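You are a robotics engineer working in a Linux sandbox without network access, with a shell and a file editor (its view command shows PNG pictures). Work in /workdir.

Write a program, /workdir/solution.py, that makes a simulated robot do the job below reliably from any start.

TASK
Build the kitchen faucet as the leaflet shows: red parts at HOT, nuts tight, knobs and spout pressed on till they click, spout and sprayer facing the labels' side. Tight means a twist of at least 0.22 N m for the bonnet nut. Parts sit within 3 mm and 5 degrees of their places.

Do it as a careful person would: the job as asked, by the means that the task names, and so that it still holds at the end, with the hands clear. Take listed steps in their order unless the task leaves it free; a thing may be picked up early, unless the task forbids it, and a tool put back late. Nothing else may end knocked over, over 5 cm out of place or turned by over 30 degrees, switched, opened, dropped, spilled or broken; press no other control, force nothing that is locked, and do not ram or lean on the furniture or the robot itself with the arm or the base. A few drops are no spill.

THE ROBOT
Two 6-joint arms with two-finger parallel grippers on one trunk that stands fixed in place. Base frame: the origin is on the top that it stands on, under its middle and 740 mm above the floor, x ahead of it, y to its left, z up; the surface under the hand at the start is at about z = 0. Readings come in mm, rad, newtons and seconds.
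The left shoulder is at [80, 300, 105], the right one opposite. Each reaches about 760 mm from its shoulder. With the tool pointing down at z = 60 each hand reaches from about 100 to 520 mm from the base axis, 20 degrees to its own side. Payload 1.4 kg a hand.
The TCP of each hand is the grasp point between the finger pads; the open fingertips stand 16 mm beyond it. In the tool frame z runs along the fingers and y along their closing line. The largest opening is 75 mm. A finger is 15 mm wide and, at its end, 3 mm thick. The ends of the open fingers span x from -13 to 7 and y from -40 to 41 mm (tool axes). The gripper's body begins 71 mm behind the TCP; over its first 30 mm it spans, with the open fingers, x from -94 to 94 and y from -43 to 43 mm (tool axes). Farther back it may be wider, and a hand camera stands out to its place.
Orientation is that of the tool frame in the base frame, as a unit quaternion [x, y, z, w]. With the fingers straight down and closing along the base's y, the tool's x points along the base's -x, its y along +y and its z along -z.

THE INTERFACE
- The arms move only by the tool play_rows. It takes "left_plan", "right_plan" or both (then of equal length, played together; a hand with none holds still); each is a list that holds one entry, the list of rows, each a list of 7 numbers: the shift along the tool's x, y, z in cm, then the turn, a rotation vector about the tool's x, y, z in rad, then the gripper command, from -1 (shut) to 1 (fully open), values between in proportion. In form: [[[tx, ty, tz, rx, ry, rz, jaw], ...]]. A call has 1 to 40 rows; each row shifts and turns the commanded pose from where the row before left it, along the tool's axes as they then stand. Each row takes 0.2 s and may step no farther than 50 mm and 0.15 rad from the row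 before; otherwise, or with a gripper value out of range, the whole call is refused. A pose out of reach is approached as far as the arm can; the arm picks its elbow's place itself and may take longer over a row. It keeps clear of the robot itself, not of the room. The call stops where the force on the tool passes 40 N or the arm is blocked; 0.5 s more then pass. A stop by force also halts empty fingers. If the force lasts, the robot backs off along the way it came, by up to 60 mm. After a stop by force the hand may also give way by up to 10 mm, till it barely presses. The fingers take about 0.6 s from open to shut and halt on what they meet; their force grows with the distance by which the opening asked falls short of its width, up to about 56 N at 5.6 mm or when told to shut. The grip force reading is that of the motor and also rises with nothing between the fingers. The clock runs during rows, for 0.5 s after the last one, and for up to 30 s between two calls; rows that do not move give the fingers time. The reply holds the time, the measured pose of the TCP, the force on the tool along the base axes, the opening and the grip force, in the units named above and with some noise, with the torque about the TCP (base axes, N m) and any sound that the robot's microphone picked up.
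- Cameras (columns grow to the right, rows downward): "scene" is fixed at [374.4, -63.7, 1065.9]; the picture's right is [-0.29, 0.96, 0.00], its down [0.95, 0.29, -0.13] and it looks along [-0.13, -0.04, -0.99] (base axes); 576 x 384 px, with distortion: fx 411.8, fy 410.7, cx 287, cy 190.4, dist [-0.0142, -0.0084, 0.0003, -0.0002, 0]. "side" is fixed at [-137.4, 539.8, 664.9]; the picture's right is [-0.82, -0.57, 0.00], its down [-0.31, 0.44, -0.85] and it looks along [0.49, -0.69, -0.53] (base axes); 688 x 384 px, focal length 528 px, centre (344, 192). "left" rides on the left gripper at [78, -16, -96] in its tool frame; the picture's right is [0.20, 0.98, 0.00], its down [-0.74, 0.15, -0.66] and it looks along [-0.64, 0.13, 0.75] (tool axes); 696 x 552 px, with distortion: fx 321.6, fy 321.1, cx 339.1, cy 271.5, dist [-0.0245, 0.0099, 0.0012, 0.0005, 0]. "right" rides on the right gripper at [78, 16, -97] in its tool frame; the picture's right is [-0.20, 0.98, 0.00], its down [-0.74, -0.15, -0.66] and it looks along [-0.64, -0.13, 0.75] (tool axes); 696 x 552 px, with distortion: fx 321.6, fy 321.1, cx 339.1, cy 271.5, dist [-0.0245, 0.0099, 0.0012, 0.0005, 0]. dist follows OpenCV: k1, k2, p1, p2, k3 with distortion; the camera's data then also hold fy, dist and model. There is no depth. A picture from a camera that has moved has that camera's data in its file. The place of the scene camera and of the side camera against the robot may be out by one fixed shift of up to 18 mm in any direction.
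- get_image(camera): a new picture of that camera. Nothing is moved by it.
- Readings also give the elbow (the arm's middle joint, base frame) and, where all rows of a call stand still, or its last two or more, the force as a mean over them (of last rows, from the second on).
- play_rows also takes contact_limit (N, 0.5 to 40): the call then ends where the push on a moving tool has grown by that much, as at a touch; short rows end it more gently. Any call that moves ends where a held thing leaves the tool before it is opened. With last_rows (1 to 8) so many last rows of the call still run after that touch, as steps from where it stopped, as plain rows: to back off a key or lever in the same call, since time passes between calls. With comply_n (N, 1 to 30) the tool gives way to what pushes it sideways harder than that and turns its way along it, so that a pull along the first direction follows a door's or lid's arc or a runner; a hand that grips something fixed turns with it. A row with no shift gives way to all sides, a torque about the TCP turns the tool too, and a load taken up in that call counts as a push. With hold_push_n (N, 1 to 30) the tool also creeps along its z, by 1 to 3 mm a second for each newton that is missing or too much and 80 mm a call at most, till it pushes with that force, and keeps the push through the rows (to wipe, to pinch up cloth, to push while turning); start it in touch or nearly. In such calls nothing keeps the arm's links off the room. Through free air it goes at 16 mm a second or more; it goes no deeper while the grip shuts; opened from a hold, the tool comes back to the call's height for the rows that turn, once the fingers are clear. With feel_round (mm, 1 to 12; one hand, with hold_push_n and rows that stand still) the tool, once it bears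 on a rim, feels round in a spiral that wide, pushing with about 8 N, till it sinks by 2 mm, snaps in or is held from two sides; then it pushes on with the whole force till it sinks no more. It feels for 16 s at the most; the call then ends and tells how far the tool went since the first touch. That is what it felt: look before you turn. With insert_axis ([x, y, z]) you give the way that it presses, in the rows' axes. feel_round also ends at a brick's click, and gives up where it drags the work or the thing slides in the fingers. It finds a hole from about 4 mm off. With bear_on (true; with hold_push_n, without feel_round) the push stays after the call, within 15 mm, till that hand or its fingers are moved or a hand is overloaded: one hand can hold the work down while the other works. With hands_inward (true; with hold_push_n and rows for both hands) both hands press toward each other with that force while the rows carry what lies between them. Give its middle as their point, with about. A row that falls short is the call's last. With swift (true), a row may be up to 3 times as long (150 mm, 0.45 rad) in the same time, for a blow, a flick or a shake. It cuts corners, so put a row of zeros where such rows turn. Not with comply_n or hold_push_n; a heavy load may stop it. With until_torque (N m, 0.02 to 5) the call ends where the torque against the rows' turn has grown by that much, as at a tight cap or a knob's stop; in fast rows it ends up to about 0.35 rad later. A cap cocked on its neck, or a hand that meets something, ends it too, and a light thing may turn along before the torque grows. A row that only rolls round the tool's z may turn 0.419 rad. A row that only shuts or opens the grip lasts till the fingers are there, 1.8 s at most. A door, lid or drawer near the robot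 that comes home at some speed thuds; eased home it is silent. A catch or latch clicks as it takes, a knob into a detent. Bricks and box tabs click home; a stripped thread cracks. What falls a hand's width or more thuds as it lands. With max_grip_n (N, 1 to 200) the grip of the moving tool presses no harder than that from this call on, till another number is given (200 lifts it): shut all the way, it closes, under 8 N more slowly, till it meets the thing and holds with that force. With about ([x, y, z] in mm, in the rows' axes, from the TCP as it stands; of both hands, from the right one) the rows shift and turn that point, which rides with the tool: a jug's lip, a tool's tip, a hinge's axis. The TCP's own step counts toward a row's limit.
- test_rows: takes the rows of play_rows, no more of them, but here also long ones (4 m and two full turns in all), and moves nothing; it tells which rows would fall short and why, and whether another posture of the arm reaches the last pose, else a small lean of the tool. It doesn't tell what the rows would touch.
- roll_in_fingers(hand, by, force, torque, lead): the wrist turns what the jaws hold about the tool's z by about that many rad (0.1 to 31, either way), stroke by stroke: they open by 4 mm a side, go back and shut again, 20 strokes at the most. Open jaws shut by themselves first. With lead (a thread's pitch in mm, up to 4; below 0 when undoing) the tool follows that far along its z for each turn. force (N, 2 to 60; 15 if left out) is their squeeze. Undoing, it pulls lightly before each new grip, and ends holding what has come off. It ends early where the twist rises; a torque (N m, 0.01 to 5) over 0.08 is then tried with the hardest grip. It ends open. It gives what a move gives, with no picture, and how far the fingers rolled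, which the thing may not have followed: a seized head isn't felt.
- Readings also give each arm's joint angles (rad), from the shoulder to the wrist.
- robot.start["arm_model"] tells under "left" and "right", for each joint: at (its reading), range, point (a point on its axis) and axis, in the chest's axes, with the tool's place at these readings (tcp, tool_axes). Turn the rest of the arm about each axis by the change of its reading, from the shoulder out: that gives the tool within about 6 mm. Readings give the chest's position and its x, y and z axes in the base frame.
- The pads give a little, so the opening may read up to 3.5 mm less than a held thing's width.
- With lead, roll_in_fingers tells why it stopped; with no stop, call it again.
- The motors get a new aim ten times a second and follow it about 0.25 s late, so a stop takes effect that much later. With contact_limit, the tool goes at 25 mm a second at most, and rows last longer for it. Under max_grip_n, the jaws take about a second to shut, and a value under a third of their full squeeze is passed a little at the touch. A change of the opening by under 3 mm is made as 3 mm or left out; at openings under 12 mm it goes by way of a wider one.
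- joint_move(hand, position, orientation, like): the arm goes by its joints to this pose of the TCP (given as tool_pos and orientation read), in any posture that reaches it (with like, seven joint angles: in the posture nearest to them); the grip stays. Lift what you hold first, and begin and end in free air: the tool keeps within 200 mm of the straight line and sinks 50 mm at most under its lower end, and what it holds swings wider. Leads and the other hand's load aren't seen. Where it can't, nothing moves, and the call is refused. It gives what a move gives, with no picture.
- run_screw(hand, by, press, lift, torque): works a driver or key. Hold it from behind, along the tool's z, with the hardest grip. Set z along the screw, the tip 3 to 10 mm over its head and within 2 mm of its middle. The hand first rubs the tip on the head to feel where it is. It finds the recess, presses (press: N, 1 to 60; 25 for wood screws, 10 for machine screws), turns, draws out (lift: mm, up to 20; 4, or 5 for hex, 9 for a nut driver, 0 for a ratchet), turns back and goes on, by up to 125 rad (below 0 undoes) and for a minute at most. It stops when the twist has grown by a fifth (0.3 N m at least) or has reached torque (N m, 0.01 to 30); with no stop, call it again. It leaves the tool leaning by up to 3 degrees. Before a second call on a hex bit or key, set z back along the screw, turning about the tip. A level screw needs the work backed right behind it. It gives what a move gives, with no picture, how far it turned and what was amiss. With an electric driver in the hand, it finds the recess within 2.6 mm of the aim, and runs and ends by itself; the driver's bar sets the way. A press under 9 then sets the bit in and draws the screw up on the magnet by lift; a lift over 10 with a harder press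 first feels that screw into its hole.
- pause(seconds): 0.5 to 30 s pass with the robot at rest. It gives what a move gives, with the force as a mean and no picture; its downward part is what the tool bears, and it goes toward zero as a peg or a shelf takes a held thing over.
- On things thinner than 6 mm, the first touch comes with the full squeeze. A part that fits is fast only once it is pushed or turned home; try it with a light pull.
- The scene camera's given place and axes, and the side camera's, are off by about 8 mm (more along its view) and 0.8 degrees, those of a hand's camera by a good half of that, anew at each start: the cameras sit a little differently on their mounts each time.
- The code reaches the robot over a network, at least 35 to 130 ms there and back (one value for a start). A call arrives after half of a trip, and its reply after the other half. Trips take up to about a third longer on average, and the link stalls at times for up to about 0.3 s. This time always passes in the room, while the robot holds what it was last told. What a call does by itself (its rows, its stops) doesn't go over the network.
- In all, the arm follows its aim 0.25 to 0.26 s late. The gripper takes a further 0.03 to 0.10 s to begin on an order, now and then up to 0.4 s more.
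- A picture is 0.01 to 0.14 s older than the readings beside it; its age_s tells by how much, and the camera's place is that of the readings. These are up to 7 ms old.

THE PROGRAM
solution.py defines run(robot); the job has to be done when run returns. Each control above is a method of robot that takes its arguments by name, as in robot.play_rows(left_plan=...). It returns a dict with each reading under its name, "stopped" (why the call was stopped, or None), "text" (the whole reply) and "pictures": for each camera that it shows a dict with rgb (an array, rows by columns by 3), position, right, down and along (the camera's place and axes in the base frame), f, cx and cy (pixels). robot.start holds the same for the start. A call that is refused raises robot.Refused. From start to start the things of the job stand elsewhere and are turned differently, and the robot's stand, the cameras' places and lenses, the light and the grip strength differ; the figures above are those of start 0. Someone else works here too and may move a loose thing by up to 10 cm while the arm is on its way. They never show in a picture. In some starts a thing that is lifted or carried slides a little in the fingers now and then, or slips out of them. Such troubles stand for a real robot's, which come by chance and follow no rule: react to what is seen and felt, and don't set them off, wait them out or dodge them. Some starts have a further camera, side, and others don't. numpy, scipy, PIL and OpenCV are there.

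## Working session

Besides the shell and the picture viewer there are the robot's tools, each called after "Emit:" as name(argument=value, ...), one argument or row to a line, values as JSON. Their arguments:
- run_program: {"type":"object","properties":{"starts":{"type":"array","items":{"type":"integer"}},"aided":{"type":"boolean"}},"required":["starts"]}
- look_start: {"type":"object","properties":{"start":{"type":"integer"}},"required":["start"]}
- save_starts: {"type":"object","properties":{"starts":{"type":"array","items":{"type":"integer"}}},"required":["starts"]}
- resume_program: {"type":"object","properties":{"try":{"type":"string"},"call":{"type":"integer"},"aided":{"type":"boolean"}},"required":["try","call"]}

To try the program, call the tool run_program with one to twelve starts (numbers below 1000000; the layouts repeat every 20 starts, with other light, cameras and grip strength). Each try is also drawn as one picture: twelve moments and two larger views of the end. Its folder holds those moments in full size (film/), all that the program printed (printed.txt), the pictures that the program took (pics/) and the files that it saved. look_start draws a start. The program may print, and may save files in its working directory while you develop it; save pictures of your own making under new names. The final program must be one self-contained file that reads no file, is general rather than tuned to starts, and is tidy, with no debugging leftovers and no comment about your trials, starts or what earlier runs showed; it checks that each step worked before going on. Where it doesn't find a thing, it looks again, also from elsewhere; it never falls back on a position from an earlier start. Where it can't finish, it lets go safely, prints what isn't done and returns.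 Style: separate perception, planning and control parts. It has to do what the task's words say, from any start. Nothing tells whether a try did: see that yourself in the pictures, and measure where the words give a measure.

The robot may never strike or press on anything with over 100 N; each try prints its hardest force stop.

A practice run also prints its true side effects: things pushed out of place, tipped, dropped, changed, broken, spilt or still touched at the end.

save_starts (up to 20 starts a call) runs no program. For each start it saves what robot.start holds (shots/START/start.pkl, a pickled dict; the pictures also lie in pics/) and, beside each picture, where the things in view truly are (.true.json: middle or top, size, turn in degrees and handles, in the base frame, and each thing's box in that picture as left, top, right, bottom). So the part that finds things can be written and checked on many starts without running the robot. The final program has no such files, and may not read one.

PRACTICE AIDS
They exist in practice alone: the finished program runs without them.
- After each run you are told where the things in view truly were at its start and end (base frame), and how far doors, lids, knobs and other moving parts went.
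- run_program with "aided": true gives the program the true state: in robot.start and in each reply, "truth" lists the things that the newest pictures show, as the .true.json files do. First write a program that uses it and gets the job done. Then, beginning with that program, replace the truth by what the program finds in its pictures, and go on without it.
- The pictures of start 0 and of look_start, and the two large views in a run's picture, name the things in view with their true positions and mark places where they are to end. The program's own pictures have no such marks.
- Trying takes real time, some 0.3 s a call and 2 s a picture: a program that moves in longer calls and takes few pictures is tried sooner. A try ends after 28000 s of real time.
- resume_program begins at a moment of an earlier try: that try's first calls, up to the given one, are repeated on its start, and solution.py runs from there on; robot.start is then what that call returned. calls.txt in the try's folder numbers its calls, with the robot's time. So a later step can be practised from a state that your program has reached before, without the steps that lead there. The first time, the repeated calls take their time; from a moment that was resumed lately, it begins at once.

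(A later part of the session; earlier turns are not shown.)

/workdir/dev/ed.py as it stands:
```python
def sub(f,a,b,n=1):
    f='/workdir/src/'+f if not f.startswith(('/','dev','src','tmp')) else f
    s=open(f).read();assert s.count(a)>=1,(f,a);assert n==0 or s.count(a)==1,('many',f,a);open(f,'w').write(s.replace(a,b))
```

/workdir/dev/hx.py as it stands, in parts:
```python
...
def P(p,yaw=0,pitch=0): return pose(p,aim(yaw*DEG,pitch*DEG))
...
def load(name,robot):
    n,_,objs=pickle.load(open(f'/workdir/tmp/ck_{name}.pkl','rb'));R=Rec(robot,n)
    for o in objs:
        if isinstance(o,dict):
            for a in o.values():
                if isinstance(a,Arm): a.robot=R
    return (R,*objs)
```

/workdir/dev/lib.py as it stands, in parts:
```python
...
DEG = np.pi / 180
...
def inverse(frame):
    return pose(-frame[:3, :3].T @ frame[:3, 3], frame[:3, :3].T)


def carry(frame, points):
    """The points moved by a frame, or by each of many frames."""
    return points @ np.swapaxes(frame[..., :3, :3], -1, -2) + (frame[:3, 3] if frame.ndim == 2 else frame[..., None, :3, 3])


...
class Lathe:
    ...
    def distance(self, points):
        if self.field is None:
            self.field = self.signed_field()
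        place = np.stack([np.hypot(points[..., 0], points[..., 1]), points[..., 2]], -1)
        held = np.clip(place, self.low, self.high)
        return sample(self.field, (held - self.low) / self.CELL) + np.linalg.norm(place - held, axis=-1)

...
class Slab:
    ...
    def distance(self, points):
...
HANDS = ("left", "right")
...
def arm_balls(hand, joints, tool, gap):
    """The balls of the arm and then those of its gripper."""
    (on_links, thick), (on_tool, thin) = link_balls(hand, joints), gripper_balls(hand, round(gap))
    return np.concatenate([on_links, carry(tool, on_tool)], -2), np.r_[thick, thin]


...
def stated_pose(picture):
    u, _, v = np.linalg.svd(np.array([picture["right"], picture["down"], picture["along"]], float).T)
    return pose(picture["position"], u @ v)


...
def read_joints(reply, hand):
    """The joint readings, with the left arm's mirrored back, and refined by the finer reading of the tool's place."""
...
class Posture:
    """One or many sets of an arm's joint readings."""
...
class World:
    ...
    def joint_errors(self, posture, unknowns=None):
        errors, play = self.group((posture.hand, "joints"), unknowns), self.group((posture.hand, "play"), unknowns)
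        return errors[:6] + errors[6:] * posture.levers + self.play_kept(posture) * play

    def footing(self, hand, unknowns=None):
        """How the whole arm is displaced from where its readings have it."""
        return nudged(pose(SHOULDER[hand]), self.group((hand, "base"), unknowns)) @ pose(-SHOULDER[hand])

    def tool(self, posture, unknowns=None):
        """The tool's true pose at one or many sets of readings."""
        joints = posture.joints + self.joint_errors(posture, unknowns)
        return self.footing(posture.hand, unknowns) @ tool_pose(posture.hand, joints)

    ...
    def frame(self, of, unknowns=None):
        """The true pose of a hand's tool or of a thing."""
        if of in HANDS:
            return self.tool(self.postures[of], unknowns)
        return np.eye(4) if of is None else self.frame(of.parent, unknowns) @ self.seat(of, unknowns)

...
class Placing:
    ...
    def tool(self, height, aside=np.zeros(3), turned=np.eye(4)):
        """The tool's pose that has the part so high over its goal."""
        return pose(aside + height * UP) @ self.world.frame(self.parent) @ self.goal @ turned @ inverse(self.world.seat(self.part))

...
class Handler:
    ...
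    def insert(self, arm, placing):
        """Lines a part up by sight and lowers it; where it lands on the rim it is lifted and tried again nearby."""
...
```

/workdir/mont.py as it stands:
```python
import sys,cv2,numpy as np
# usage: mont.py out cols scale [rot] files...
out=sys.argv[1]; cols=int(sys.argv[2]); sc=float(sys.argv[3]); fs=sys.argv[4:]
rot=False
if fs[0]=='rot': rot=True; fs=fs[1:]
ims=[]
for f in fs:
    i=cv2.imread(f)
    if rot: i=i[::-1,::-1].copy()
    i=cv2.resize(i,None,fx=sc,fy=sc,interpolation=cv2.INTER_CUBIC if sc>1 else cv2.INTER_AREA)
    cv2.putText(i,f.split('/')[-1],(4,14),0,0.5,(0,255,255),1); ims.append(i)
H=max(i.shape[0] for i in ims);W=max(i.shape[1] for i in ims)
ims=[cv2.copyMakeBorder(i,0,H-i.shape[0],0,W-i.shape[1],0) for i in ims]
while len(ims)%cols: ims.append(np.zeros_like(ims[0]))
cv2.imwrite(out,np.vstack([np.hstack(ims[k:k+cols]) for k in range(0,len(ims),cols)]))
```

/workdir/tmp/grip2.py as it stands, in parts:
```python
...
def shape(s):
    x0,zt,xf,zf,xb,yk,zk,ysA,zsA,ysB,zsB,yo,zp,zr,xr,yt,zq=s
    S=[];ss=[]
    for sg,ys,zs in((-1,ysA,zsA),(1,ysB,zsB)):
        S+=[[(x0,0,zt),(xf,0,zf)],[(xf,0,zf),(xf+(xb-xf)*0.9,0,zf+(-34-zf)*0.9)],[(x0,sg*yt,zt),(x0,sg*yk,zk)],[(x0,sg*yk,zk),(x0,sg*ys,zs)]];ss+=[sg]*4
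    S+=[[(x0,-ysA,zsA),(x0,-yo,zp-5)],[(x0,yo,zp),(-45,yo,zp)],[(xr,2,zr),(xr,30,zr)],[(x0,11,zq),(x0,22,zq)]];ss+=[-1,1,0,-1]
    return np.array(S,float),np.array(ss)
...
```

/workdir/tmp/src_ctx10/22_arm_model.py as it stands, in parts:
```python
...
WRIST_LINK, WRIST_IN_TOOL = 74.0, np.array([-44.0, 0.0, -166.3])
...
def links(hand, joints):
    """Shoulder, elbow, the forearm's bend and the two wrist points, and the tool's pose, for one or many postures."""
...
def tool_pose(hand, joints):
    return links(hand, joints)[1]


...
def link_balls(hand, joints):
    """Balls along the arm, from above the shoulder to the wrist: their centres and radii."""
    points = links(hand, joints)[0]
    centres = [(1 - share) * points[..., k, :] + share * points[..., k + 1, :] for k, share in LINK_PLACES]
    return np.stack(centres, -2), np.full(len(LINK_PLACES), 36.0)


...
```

```bash
cd /workdir && cat src/22_arm_model.py; cat > tmp/fa.py <<'E'
import sys;sys.path.insert(0,'/workdir/dev')
from hx import *
f=open(f'/workdir/runs/{sys.argv[1]}/lag.pkl','rb');a,b=int(sys.argv[2]),int(sys.argv[3])
while True:
    try: d=pickle.load(f)
    except EOFError: break
    if a<=d['n']<=b:
        h=d['hand'];T=tool_pose(h,d['q']);P=links(h,d['q'])[0]
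        print(d['n'],d['by'],h[0],'q',np.round(d['q']/DEG),'tcp',np.round(T[:3,3]),'z',np.round(T[:3,2],2),'P',*[np.round(p) for p in P[1:]])
E
python3 tmp/fa.py 044_start528 1800 1812; python3 tmp/fa.py 044_start531 1050 1070
```

```text
# ======================================================================================
# The robot's arms and grippers
# ======================================================================================

HANDS = ("left", "right")
OTHER = dict(zip(HANDS, HANDS[::-1]))
SIDE = {"left": 1.0, "right": -1.0}
SHOULDER = {hand: np.array([60.0, 300.0 * SIDE[hand], 105.0]) for hand in HANDS}
FULL_GAP = 75.0
UPPER_ARM, FOREARM, FOREARM_BEND = 264.0, np.hypot(245.0, 60.0), np.arctan2(60.0, 245.0)
WRIST_LINK, WRIST_IN_TOOL = 74.0, np.array([-44.0, 0.0, -166.3])
GRIPPER_MIDDLE = np.array([-44.0, 0.0, -110.0])
JOINT_LOW = np.array([-2.58, -1.536, 0.035, -1.536, 0.035, -2.059])
JOINT_HIGH = np.array([2.58, 2.059, 3.054, 1.536, 3.107, 2.059])
LINK_PLACES = [(0, 0.45), (0, 0.6), (0, 0.8), (1, 0), (2, 0), (2, 0.2), (2, 0.4), (2, 0.6), (2, 0.8), (3, 0), (3, 0.5)]
STIFFNESS = np.array([80.0, 80.0, 80.0, 10.0, 10.0, 10.0])
FINGER_TIP = np.array([6.0, 0.0, 15.7])
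POINTING_DOWN = np.diag([-1.0, 1.0, -1.0])


def aim(yaw, pitch=0.0):
    """The tool's rotation with the fingers down, leaning by pitch toward the heading yaw, closing level."""
    return turn((0, 0, yaw)) @ turn((0, -pitch, 0)) @ POINTING_DOWN


def about_axis(axis, angles):
    out = np.zeros(np.shape(angles) + (3, 3))
    i, j = (axis + 1) % 3, (axis + 2) % 3
    out[..., axis, axis] = 1
    out[..., i, i] = out[..., j, j] = np.cos(angles)
    out[..., j, i], out[..., i, j] = np.sin(angles), -np.sin(angles)
    return out


def links(hand, joints):
    """Shoulder, elbow, the forearm's bend and the two wrist points, and the tool's pose, for one or many postures."""
    swing, shoulder, elbow, pitch, yaw, roll = np.moveaxis(joints, -1, 0)
    lean = np.pi - shoulder - elbow - pitch
    outward = np.stack([np.cos(swing), np.sin(swing), 0 * swing], -1)
    points = [SHOULDER[hand] + 20 * outward]
    for length, angle in ((UPPER_ARM, shoulder), (60.0, shoulder + elbow - np.pi / 2), (245.0, shoulder + elbow),
                          (WRIST_LINK, np.pi - lean)):
        points.append(points[-1] + length * (np.sin(angle)[..., None] * outward + np.cos(angle)[..., None] * UP))
    tool = np.zeros(np.shape(swing) + (4, 4))
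    tool[..., :3, :3] = (about_axis(2, swing) @ about_axis(1, -lean) @ about_axis(0, np.pi / 2 - yaw)
                         @ POINTING_DOWN @ about_axis(2, roll))
    tool[..., :3, 3], tool[..., 3, 3] = points[-1] - tool[..., :3, :3] @ WRIST_IN_TOOL, 1
    return np.stack(points, -2), tool


def tool_pose(hand, joints):
    return links(hand, joints)[1]


def joints_for(hand, tool):
    """The joint angles, elbow up, for one or many poses of the tool; not a number where out of reach."""
    wrist = tool[..., :3, 3] + tool[..., :3, :3] @ WRIST_IN_TOOL - SHOULDER[hand]
    swing = np.arctan2(wrist[..., 1], wrist[..., 0])
    local = about_axis(2, -swing) @ tool[..., :3, :3]
    x, z = local[..., 0], local[..., 2]
    lean = np.arctan2(z[..., 0], -z[..., 2])
    out = np.hypot(wrist[..., 0], wrist[..., 1]) - 20 - WRIST_LINK * np.sin(lean)
    up = wrist[..., 2] + WRIST_LINK * np.cos(lean)
    span = np.hypot(out, up)
    cosine = (UPPER_ARM ** 2 + span ** 2 - FOREARM ** 2) / (2 * UPPER_ARM * span)
    shoulder = np.arctan2(out, up) - np.arccos(np.where(np.abs(cosine) <= 1, cosine, np.nan))
    forearm = np.arctan2(out - UPPER_ARM * np.sin(shoulder), up - UPPER_ARM * np.cos(shoulder)) % (2 * np.pi) + FOREARM_BEND
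    rest = -np.stack([np.cos(lean), 0 * lean, np.sin(lean)], -1)
    roll = np.arctan2(np.sum(np.cross(rest, x) * z, -1), np.sum(rest * x, -1))
    return np.stack([swing, shoulder, forearm - shoulder, np.pi - forearm - lean,
                     np.arccos(np.clip(z[..., 1], -1, 1)), roll], -1)


def joint_room(joints):
    """How far the nearest joint is from its end, or the arm from being stretched out."""
    slack = 0.35 * (joints[..., 2] - FOREARM_BEND) ** 2 - 0.005
    return np.nan_to_num(np.minimum(np.minimum(joints - JOINT_LOW, JOINT_HIGH - joints).min(-1), slack), nan=-1.0)


def levers(hand, joints):
    """How strongly the gripper's weight turns each joint, 1 being a lever of 300 mm."""
    return give(hand, joints, -UP, GRIPPER_MIDDLE) * STIFFNESS / 0.3


def give(hand, joints, force, point):
    """How far past one or many postures the joints must be sent to press with a force at a point of the tool."""
    tools = tool_pose(hand, joints[..., None, :] + np.vstack([np.zeros(6), 1e-3 * np.eye(6)]))
    work = np.sum((np.sum(tools[..., :3, :3] * point, -1) + tools[..., :3, 3]) * force, -1)
    return (work[..., 1:] - work[..., :1]) / STIFFNESS


def mirrored(hand, points):
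    """Points of the right gripper, placed on the given one; the left is its mirror image."""
    return np.asarray(points, float) * [1, -SIDE[hand], 1]


def camera_mount(hand):
    """Where the hand's camera is meant to sit on the tool."""
    axes = mirrored(hand, [(-0.203, 0.979, 0), (-0.739, -0.1535, -0.656), (-0.642, -0.133, 0.755)])
    u, _, v = np.linalg.svd(axes.T * [-SIDE[hand], 1, 1])
    return pose(mirrored(hand, (78, 17, -96)), u @ v)


CAMERA_MOUNT = {hand: camera_mount(hand) for hand in HANDS}


def finger_edges(hand, gap):
    """The fingers' straight edges that the hand's own camera sees against the background."""
    lines = [[(6, gap / 2 + 24.9, -61.8), (-45, gap / 2 + 24.9, -61.8)]]
    for side in (-1, 1):
        pad = [(6, 0, 15.7), (-7.8, 0, 15.1), (-39, 0, -29.1)]
        back = [(6, 2.3, 15.7), (6, 7.3, -12.1), (6, 22, -46.7)]
        for corners in (pad, back):
            corners = (np.array(corners) + [0, gap / 2, 0]) * [1, side, 1]
            lines += zip(corners, corners[1:])
    ends = mirrored(hand, lines)
    return stacked(along(0.85 * a + 0.15 * b, 0.15 * a + 0.85 * b, 2.0) for a, b in ends)


def gripper_pieces(hand, gap):
    """The corners of the convex pieces of a gripper, in the tool's frame."""
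    levels = [(15.7, -7.8, 2.3), (-12.1, -27, 7.3), (-34, -43, 17), (-47, -60, 22), (-61, -96, 25), (-68, -96, 25)]
    pieces = [[(x, side * (gap / 2 + y), z) for z, back, thickness in pair for x in (6, back) for y in (0, thickness)]
              for side in (-1, 1) for pair in zip(levels, levels[1:])]
    for xs, ys, zs in (((6, -30), (-gap / 2, 30 - gap / 2), (-61, -70)), ((-2, -92), (-46, 46), (-66, -88)),
                       ((-10, -100), (-32, 32), (-88, -118))):
        pieces.append([(x, y, z) for x in xs for y in ys for z in zs])
    return [mirrored(hand, piece) for piece in pieces]


@functools.cache
def gripper_balls(hand, gap):
    """Balls (x, y, z, radius) that together fill the gripper, its camera and the wrist, in the tool's frame."""
    balls = []
    for z, back, thickness in ((14.5, -7.8, 2.4), (8, -12, 3.6), (0, -18, 5), (-12, -27, 7.3), (-23, -35, 12),
                               (-34, -43, 17), (-47, -60, 22), (-60, -96, 25)):
        radius = thickness / 2
        for x in np.linspace(6 - radius, back + radius, int((6 - back) / max(thickness, 6)) + 2):
            balls += [(x, side * (gap / 2 + radius), z, radius) for side in (-1, 1)]
    balls += [(x, y, -77, 14) for x in np.linspace(-8, -82, 5) for y in np.linspace(-33, 33, 4)]
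    balls += [(x, 0, z, 33) for x, z in ((-30, -105), (-70, -105), (-44, -135), (-44, -166), (-44, -195))]
    balls += [(*point, 9) for point in along((-10, 0, -128), (78, 17, -108), 16)[0]] + [(83, 18, -102, 21)]
    balls = np.array(balls, float)
    return mirrored(hand, balls[:, :3]), balls[:, 3]


def link_balls(hand, joints):
    """Balls along the arm, from above the shoulder to the wrist: their centres and radii."""
    points = links(hand, joints)[0]
    centres = [(1 - share) * points[..., k, :] + share * points[..., k + 1, :] for k, share in LINK_PLACES]
    return np.stack(centres, -2), np.full(len(LINK_PLACES), 36.0)


def arm_balls(hand, joints, tool, gap):
    """The balls of the arm and then those of its gripper."""
    (on_links, thick), (on_tool, thin) = link_balls(hand, joints), gripper_balls(hand, round(gap))
    return np.concatenate([on_links, carry(tool, on_tool)], -2), np.r_[thick, thin]


def stand(mast_margin, column_margin):
    """The mast and the arms' columns."""
    return Shape(Lathe([(0, 0), (50 + mast_margin, 0), (50 + mast_margin, 35), (35 + mast_margin, 40),
                        (33 + mast_margin, 100), (0, 100)], None),
                 Tube(np.linspace((0, 0, 90), (-150, 0, 570), 7), 18 + mast_margin, None),
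                 *[Lathe([(0, 0), (37 + column_margin, 0), (37 + column_margin, 135), (0, 135)], None,
                         shift(*SHOULDER[hand][:2])) for hand in HANDS],
                 *[Slab((24, 96), SHOULDER[hand][1] + np.array([-100, 100]), (0, 4), None) for hand in HANDS])


STAND, KEEP_OUT = stand(0, 0), stand(6, 24)
1800 trace r q [ 22.  -6. 132.  46.  86. -49.] tcp [ 282. -234.   26.] z [ 0.09  0.12 -0.99] P [  55. -302.  368.] [  88. -289.  416.] [ 271. -216.  270.] [ 280. -213.  196.]
1801 feel_to r q [ 22.  -5. 132.  46.  86. -49.] tcp [ 282. -235.   25.] z [ 0.09  0.12 -0.99] P [  56. -302.  368.] [  89. -289.  416.] [ 271. -216.  269.] [ 280. -213.  196.]
1802 set_opening r q [ 22.  -5. 132.  46.  86. -50.] tcp [ 280. -236.   24.] z [ 0.09  0.11 -0.99] P [  56. -302.  368.] [  89. -288.  416.] [ 271. -216.  268.] [ 279. -213.  194.]
1803 trace r q [ 23.  -8. 134.  46.  86. -49.] tcp [ 272. -236.   24.] z [ 0.09  0.11 -0.99] P [  46. -306.  367.] [  80. -292.  415.] [ 261. -217.  268.] [ 270. -213.  195.]
1804 bear_down r q [ 22.  -8. 134.  46.  86. -49.] tcp [ 272. -236.   24.] z [ 0.09  0.11 -0.99] P [  47. -306.  367.] [  80. -292.  415.] [ 261. -217.  268.] [ 270. -213.  195.]
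1805 trace r q [ 22. -11. 128.  55.  86. -49.] tcp [ 270. -237.   60.] z [ 0.09  0.11 -0.99] P [  34. -311.  365.] [  60. -300.  418.] [ 260. -217.  304.] [ 269. -214.  231.]
1807 follow r q [ 62.   2. 112.  65. 101. 108.] tcp [193. -35.  80.] z [ 0.18 -0.07 -0.98] P [  73. -275.  369.] [  85. -254.  424.] [192. -57. 325.] [193. -55. 251.]
1809 trace r q [ 61.  -1. 121.  47.  99. 107.] tcp [203.  -6.  63.] z [ 0.24  0.12 -0.96] P [  68. -286.  369.] [  82. -260.  421.] [184. -73. 299.] [192. -58. 227.]
1810 trace r q [ 61.  -1. 122.  43.  99. 107.] tcp [205.   0.  61.] z [ 0.26  0.16 -0.95] P [  67. -287.  369.] [  82. -260.  420.] [182. -76. 294.] [192. -58. 222.]
1812 bear_down l q [ 105.  -10.   85.   85.  125. -110.] tcp [117. 596. 317.] z [ 0.49  0.41 -0.77] P [ 67. 275. 365.] [ 71. 259. 423.] [ 11. 488. 487.] [  5. 513. 417.]
1050 follow r q [-104.  -10.   85.   85.   56.  110.] tcp [ 116. -597.  317.] z [ 0.48 -0.42 -0.77] P [  67. -275.  365.] [  71. -259.  423.] [  11. -488.  488.] [   5. -513.  418.]
1052 follow l q [-42.  12. 120.  48. 131. -85.] tcp [184.  -3.  77.] z [-0.43 -0.5  -0.75] P [114. 251. 364.] [144. 225. 409.] [280. 102. 247.] [281. 101. 173.]
1054 follow l q [-42.  12. 120.  48. 131. -84.] tcp [182.  -2.  74.] z [-0.44 -0.49 -0.75] P [116. 250. 363.] [146. 223. 408.] [281. 101. 244.] [281. 101. 170.]
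1055 trace l q [-42.  13. 122.  42. 131. -84.] tcp [187.  -6.  63.] z [-0.41 -0.52 -0.75] P [118. 248. 363.] [149. 220. 405.] [279. 103. 234.] [282. 100. 160.]
1056 settle l q [-42.  13. 121.  43. 132. -83.] tcp [188.  -7.  65.] z [-0.41 -0.52 -0.75] P [119. 247. 362.] [150. 219. 405.] [280. 102. 234.] [283. 100. 160.]
1058 settle l q [-42.  13. 121.  43. 132. -83.] tcp [187.  -7.  65.] z [-0.42 -0.52 -0.75] P [119. 247. 362.] [150. 219. 405.] [281. 101. 234.] [283.  99. 160.]
1059 settle l q [-42.  13. 122.  42. 132. -83.] tcp [188.  -7.  64.] z [-0.41 -0.52 -0.75] P [119. 247. 362.] [150. 219. 405.] [280. 102. 233.] [283.  99. 159.]
1061 settle l q [-42.  13. 122.  41. 132. -84.] tcp [188.  -8.  63.] z [-0.41 -0.53 -0.75] P [118. 247. 362.] [150. 219. 405.] [279. 102. 232.] [282.  99. 159.]
1063 settle l q [-42.  13. 122.  41. 131. -83.] tcp [188.  -8.  63.] z [-0.41 -0.53 -0.75] P [118. 247. 362.] [150. 219. 405.] [279. 103. 232.] [283.  99. 159.]
1064 settle l q [-42.  13. 122.  42. 132. -83.] tcp [188.  -8.  63.] z [-0.41 -0.52 -0.75] P [119. 247. 362.] [150. 219. 405.] [279. 102. 233.] [283.  99. 159.]
1065 trace l q [-42.  13. 124.  37. 132. -84.] tcp [190. -10.  58.] z [-0.38 -0.55 -0.74] P [118. 248. 363.] [150. 219. 404.] [276. 105. 227.] [282. 100. 153.]
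1066 feel_to l q [-42.  14. 124.  37. 132. -84.] tcp [189. -10.  54.] z [-0.39 -0.54 -0.74] P [121. 245. 362.] [153. 216. 403.] [277. 104. 223.] [282.  99. 149.]
1068 bear_down l q [-42.  13. 123.  37. 132. -84.] tcp [193. -12.  60.] z [-0.38 -0.55 -0.74] P [118. 247. 362.] [150. 219. 404.] [277. 104. 229.] [284.  98. 156.]
1069 trace l q [-42.  12. 121.  43. 132. -84.] tcp [189.  -9.  70.] z [-0.41 -0.53 -0.75] P [116. 249. 363.] [147. 222. 407.] [280. 102. 240.] [283.  98. 166.]
1070 trace l q [-42.   9. 118.  49. 132. -84.] tcp [189.  -9.  97.] z [-0.4  -0.53 -0.75] P [107. 258. 366.] [133. 234. 414.] [279. 103. 267.] [283.  99. 193.]
```

```bash
cd /workdir && ls runs/044_start531 | grep -v '^o[0-9]' | head -40; ls runs/044_start531/film | head -30; ls shots/11/pics shots/8/pics; grep stock runs/044_start531/log.txt | sed -n '1p;$p' | cut -c1-600;  grep stock runs/044_start528/log.txt | sed -n '1p;$p' | cut -c1-600
```

```text
calls.txt
ck00.pkl
ck01.pkl
ck02.pkl
ck03.pkl
ck04.pkl
ck05.pkl
ck06.pkl
ck07.pkl
ck08.pkl
ck09.pkl
ck10.pkl
ck11.pkl
ck12.pkl
ck13.pkl
ck14.pkl
ck15.pkl
ck16.pkl
film
film.png
lag.pkl
log.txt
pics
printed.txt
solution.py
00_0s.png
01_86s.png
02_211s.png
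03_355s.png
04_582s.png
05_1191s.png
06_1471s.png
07_2010s.png
08_2472s.png
09_3050s.png
10_4205s.png
11_4561s.png
shots/11/pics:
000_left.json
000_left.png
000_left.true.json
000_right.json
000_right.png
000_right.true.json
000_scene.json
000_scene.png
000_scene.true.json
000_side.json
000_side.png
000_side.true.json

shots/8/pics:
000_left.json
000_left.png
000_left.true.json
000_right.json
000_right.png
000_right.true.json
000_scene.json
000_scene.png
000_scene.true.json
000_side.json
000_side.png
000_side.true.json
[33 55s] stock body [374.5 -44.4] -0 | red knob [440.8 -23.3] 0 | blue knob [451.5 141.8] -0 | bonnet nut [224.3 229.2] 0 | bonnet nut [100.8 80.8] -0 | holder [277.8 -301.7] 76 | spout [331.5 -314.9] -104 | deck plate [253.9 -12.3] 24 | red cartridge [361.1 159.6] 158 | blue cartridge [493.2 222.6] 158 | side sprayer [372.7 -398.9] -130 | spout ring [258.8 -184.8] 0
[1719 4474s] stock body [375.0 -44.6] -0 | holder [277.9 -302.2] 76
[33 54s] stock body [373.8 3.0] 0 | red knob [228.9 208.6] 0 | blue knob [596.8 266.4] 0 | bonnet nut [200.5 139.5] -0 | bonnet nut [300.1 296.8] -0 | holder [394.0 -286.3] 98 | spout [448.8 -278.8] -82 | deck plate [243.4 -23.9] 146 | red cartridge [416.1 161.6] 136 | blue cartridge [444.1 -39.2] 144 | side sprayer [223.4 -301.4] -84 | spout ring [212.7 -199.5] 0
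[1880 4000s] stock body [373.9 2.7] 0 | holder [394.9 -275.7] 101 | side sprayer [158.2 -16.3] 42
```

```bash
cd /workdir && python3 mont.py tmp/a.png 2 1.0 shots/11/pics/000_scene.png shots/11/pics/000_side.png shots/8/pics/000_scene.png shots/8/pics/000_side.png runs/044_start531/film/08_2472s.png
```

```text
(no output)
```

View /workdir/tmp/a.png

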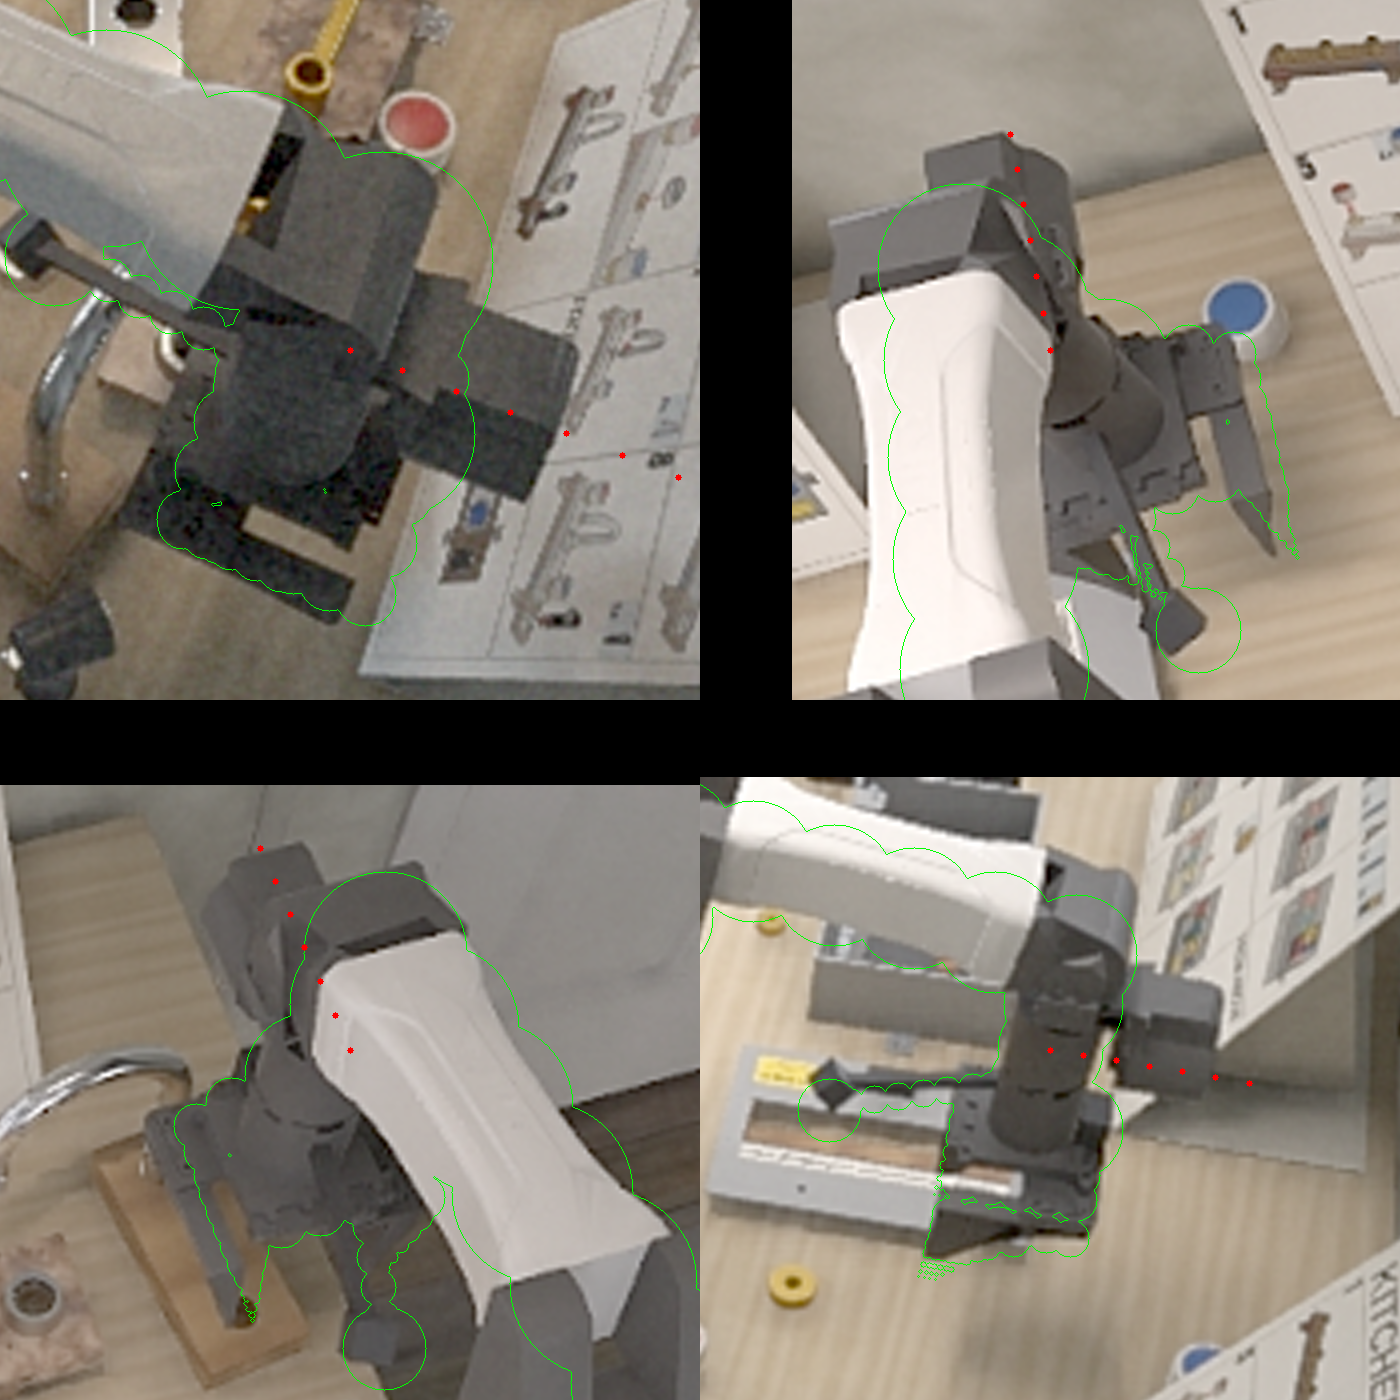

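```bash
cd /workdir && cat dev/hx.py | head -40; cat > tmp/wr.py <<'E'
import sys;sys.path.insert(0,'/workdir/dev')
from hx import *
import pickle
tiles=[]
for s,cam in [(a.split(':')[0],a.split(':')[1]) for a in sys.argv[1:]]:
    st=pickle.load(open(f'/workdir/shots/{s}/start.pkl','rb'))
    if cam not in st['pictures']: continue
    p=st['pictures'][cam];C=stated_pose(p);K=4
    im=cv2.resize(np.clip((p['rgb']/255.)**0.55*255,0,255).astype(np.uint8),None,fx=K,fy=K,interpolation=cv2.INTER_CUBIC)
    def pr(P):
        l=carry(inverse(C),P);return (l[...,:2]/l[...,2:]*p['f']+[p['cx'],p['cy']]+.5)*K,l[...,2]
    for h in HANDS:
        q=read_joints(st,h);T=tool_pose(h,q);c,r=arm_balls(h,q,T,75);uv,z=pr(c)
        m=np.zeros(im.shape[:2],np.uint8)
        for u,d,rr in zip(uv,z,r): cv2.circle(m,tuple(int(x) for x in u),int(rr*p['f']/d*K),255,-1)
        cv2.drawContours(im,cv2.findContours(m,cv2.RETR_LIST,cv2.CHAIN_APPROX_NONE)[0],-1,(0,255,0),1)
        W=links(h,q)[0][-1];out=np.array([np.cos(q[0]),np.sin(q[0]),0])
        for k in range(0,121,20): cv2.circle(im,tuple(int(x) for x in pr(W+k*out)[0]),3,(255,0,0),-1)
    for h in HANDS:
        u=pr(links(h,read_joints(st,h))[0][-1])[0].astype(int)
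        if 100<u[0]<im.shape[1]-100 and 100<u[1]<im.shape[0]-100: tiles.append(np.pad(im,((350,350),(350,350),(0,0)))[u[1]:u[1]+700,u[0]:u[0]+700])
while len(tiles)%2: tiles.append(tiles[0]*0)
cv2.imwrite('/workdir/tmp/a.png',np.vstack([np.hstack(tiles[i:i+2]) for i in range(0,min(len(tiles),4),2)])[...,::-1])
E
python3 tmp/wr.py 11:side 8:scene 8:side
```

```text
"""dev harness: call counter, checkpoints, overlays"""
import pickle,os,time,glob
from lib import *
import lib
np.set_printoptions(precision=2,suppress=True,linewidth=200)
def P(p,yaw=0,pitch=0): return pose(p,aim(yaw*DEG,pitch*DEG))
def Z(x,y,yaw,z=0): return pose((x,y,z),turn((0,0,yaw*DEG)))
def extra(r): return [l for l in r['text'].split('\n') if l.strip() and not l.startswith(('clock','left_','right_','chest','stops so far')) and 'joints allow' not in l]
class Rec:
    def __init__(s,robot,n=0): s.r=robot;s.start=robot.start;s.n=n;s.Refused=robot.Refused;s.last=robot.start;s.truth=robot.start.get('truth');s.log=[]
    def __getattr__(s,name):
        if name.startswith('__') or name=='r': raise AttributeError(name)
        def f(**k):
            r=getattr(s.r,name)(**k);s.n+=1
            if r.get('truth'): s.truth=r['truth']
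            if name!='get_image':
                s.last=r;e=extra(r)
                if e: print(f'  [{s.n}] >>',' | '.join(e)[:420])
            s.log.append((s.n,name,k,r));return r
        return f
def overlay(W,v,things,path,zoom=None):
    im=cv2.convertScaleAbs(v.rgb[...,::-1],alpha=1.3);s=2;im=cv2.resize(im,None,fx=s,fy=s,interpolation=cv2.INTER_CUBIC)
    for t in things:
        o=W.outline(v,t,W.belief.mean)
        if o:
            for u in o.place(W.belief.mean)[0]: cv2.circle(im,tuple(np.round((u+.5)*s-.5).astype(int)),1,(0,255,0),-1)
    cv2.imwrite(path,im[::-1,::-1],[cv2.IMWRITE_JPEG_QUALITY,88])
def save(name,R,*objs):
    arms=[a for o in objs if isinstance(o,dict) for a in o.values() if isinstance(a,Arm)]
    for a in arms: a.robot=None
    pickle.dump((R.n,os.getcwd(),objs),open(f'/workdir/tmp/ck_{name}.pkl','wb'));print('checkpoint',name,'call',R.n,os.getcwd())
    for a in arms: a.robot=R
def load(name,robot):
    n,_,objs=pickle.load(open(f'/workdir/tmp/ck_{name}.pkl','rb'));R=Rec(robot,n)
    for o in objs:
        if isinstance(o,dict):
            for a in o.values():
                if isinstance(a,Arm): a.robot=R
    return (R,*objs)
```

View /workdir/tmp/a.png

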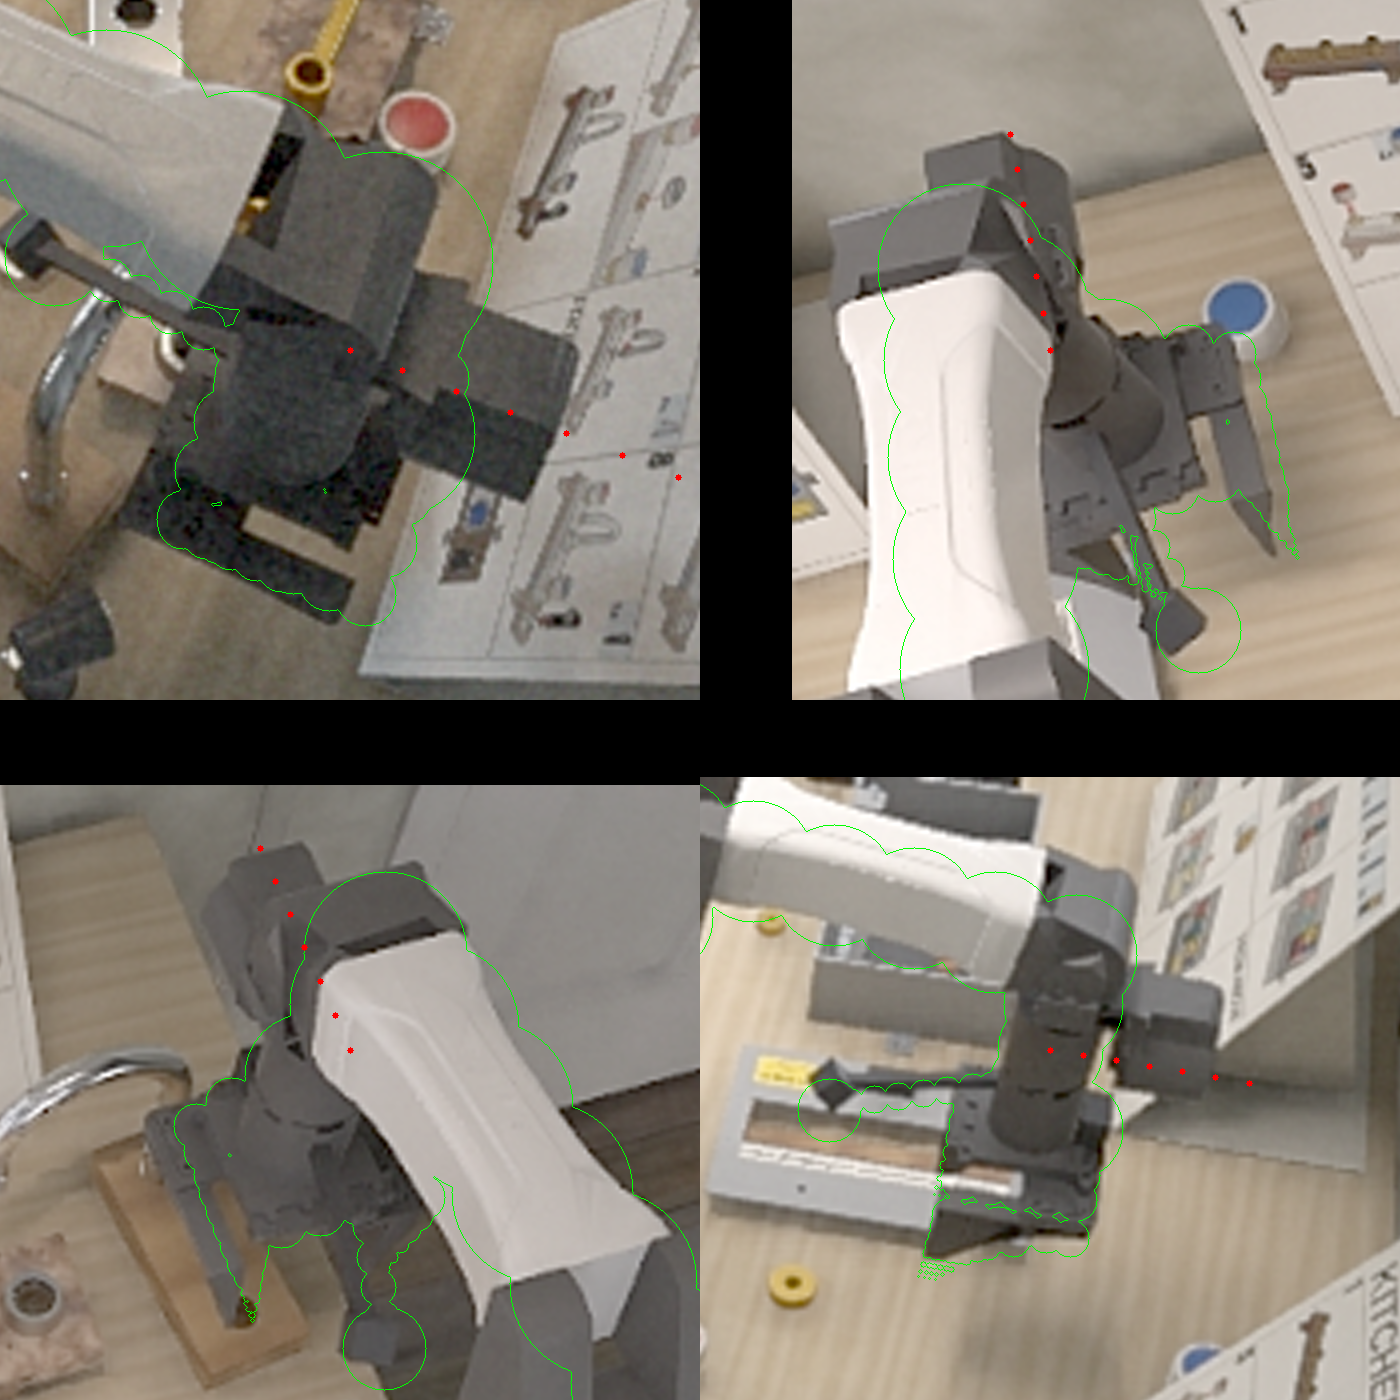

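```bash
cd /workdir && cp -r src tmp/src_ctx11
grep -n "links(\|LINK_PLACES" src/*.py dev/*.py | grep -v "^dev/lib" | cut -c1-170
python3 - <<'E'
import sys;sys.path.insert(0,'dev')
from ed import sub
sub('22_arm_model.py','''LINK_PLACES = [(0, 0.45), (0, 0.6), (0, 0.8), (1, 0), (2, 0), (2, 0.2), (2, 0.4), (2, 0.6), (2, 0.8), (3, 0), (3, 0.5)]''',
'''LINK_PLACES = [(0, 0.45), (0, 0.6), (0, 0.8), (1, 0), (2, 0), (2, 0.2), (2, 0.4), (2, 0.6), (2, 0.8), (3, 0), (3, 0.5),
               (4, 0.65), (4, 1)]''')
sub('22_arm_model.py','''"""Shoulder, elbow, the forearm's bend and the two wrist points, and the tool's pose, for one or many postures."""''',
'''"""Shoulder, elbow, the forearm's bend, two wrist points and the wrist's motor, and the tool's pose, for any postures."""''')
sub('22_arm_model.py','''(WRIST_LINK, np.pi - lean)):''','''(WRIST_LINK, np.pi - lean), (WRIST_MOTOR, np.pi / 2 - lean)):''')
sub('22_arm_model.py','''points[-1] - tool[..., :3, :3] @ WRIST_IN_TOOL, 1''','''points[-2] - tool[..., :3, :3] @ WRIST_IN_TOOL, 1''')
sub('22_arm_model.py','''WRIST_LINK, WRIST_IN_TOOL = 74.0, np.array''','''WRIST_LINK, WRIST_MOTOR, WRIST_IN_TOOL = 74.0, 78.0, np.array''')
E
python3 build.py; sed -i 's/links(h,q)\[0\]\[-1\]/links(h,q)[0][-2]/; s/read_joints(st,h))\[0\]\[-1\]/read_joints(st,h))[0][-2]/' tmp/wr.py
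cat > tmp/fa2.py <<'E'
import sys;sys.path.insert(0,'/workdir/dev')
from hx import *
from fallen import rebuild
n,i,B=pickle.load(open(f'/workdir/runs/{sys.argv[1]}/ck{sys.argv[4]}.pkl','rb'));W=B.world
f=open(f'/workdir/runs/{sys.argv[1]}/lag.pkl','rb');a,b=int(sys.argv[2]),int(sys.argv[3])
while True:
    try: d=pickle.load(f)
    except EOFError: break
    if a<=d['n']<=b:
        h=d['hand'];c,r=link_balls(h,d['q']);qt=d['q']+W.joint_errors(Posture(h,d['q']));ct=carry(W.footing(h),link_balls(h,qt)[0])
        best=min(((t.shape.distance(carry(inverse(W.frame(t)),c[-2:]),100)-r[-2:]).min(),(t.shape.distance(carry(inverse(W.frame(t)),ct[-2:]),100)-r[-2:]).min(),t.name) for t in W.things)
        print(d['n'],d['by'],h[0],np.round(best[:2]),best[2],d['F'])
E
python3 tmp/fa2.py 044_start531 1050 1070 11;python3 tmp/fa2.py 044_start528 1805 1811 16; python3 tmp/wr.py 11:side 8:scene 8:side
```

```text
src/22_arm_model.py:16:LINK_PLACES = [(0, 0.45), (0, 0.6), (0, 0.8), (1, 0), (2, 0), (2, 0.2), (2, 0.4), (2, 0.6), (2, 0.8), (3, 0), (3, 0.5)]
src/22_arm_model.py:36:def links(hand, joints):
src/22_arm_model.py:53:    return links(hand, joints)[1]
src/22_arm_model.py:150:    points = links(hand, joints)[0]
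src/22_arm_model.py:151:    centres = [(1 - share) * points[..., k, :] + share * points[..., k + 1, :] for k, share in LINK_PLACES]
src/22_arm_model.py:152:    return np.stack(centres, -2), np.full(len(LINK_PLACES), 36.0)
src/50_plan.py:58:        shoulder, elbow = np.moveaxis(links(self.hand, joints)[0][:, :2, None], 1, 0)
src/50_plan.py:61:        distances[-1][:, :len(LINK_PLACES)] = np.inf
1050 follow r [64. 64.] blue cartridge [0.4, -0.2, -0.2]
1052 follow l [19.  8.] red knob [0.7, -0.3, 0.7]
1054 follow l [15.  4.] red knob [-0.3, 0.4, -0.7]
1055 trace l [ 9. -3.] red knob [-1.2, 0.9, 3.0]
1056 settle l [ 9. -2.] red knob [-0.5, 1.4, 2.2]
1058 settle l [ 9. -3.] red knob [-0.6, 0.8, 2.3]
1059 settle l [ 9. -3.] red knob [-2.7, 0.5, 2.7]
1061 settle l [ 9. -3.] red knob [-0.6, -0.5, 3.1]
1063 settle l [ 9. -3.] red knob [-1.5, -0.1, 2.9]
1064 settle l [ 9. -3.] red knob [-1.7, 0.0, 1.6]
1065 trace l [ 8. -5.] red knob [-3.7, 1.2, 5.3]
1066 feel_to l [  3. -10.] red knob [-6.0, 2.6, 9.4]
1068 bear_down l [10. -2.] red knob [-0.4, 0.0, 0.9]
1069 trace l [16.  4.] red knob [-0.6, 0.2, -0.3]
1070 trace l [43. 32.] red knob [0.2, -0.1, -0.9]
1805 trace r [64. 64.] blue cartridge [-0.1, -1.4, -2.1]
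1807 follow r [12. -1.] spout [-0.1, -0.5, -1.1]
1809 trace r [ 7. -7.] spout [-2.0, 0.8, 1.9]
1810 trace r [ 7. -7.] spout [-3.6, -0.6, 3.7]
```

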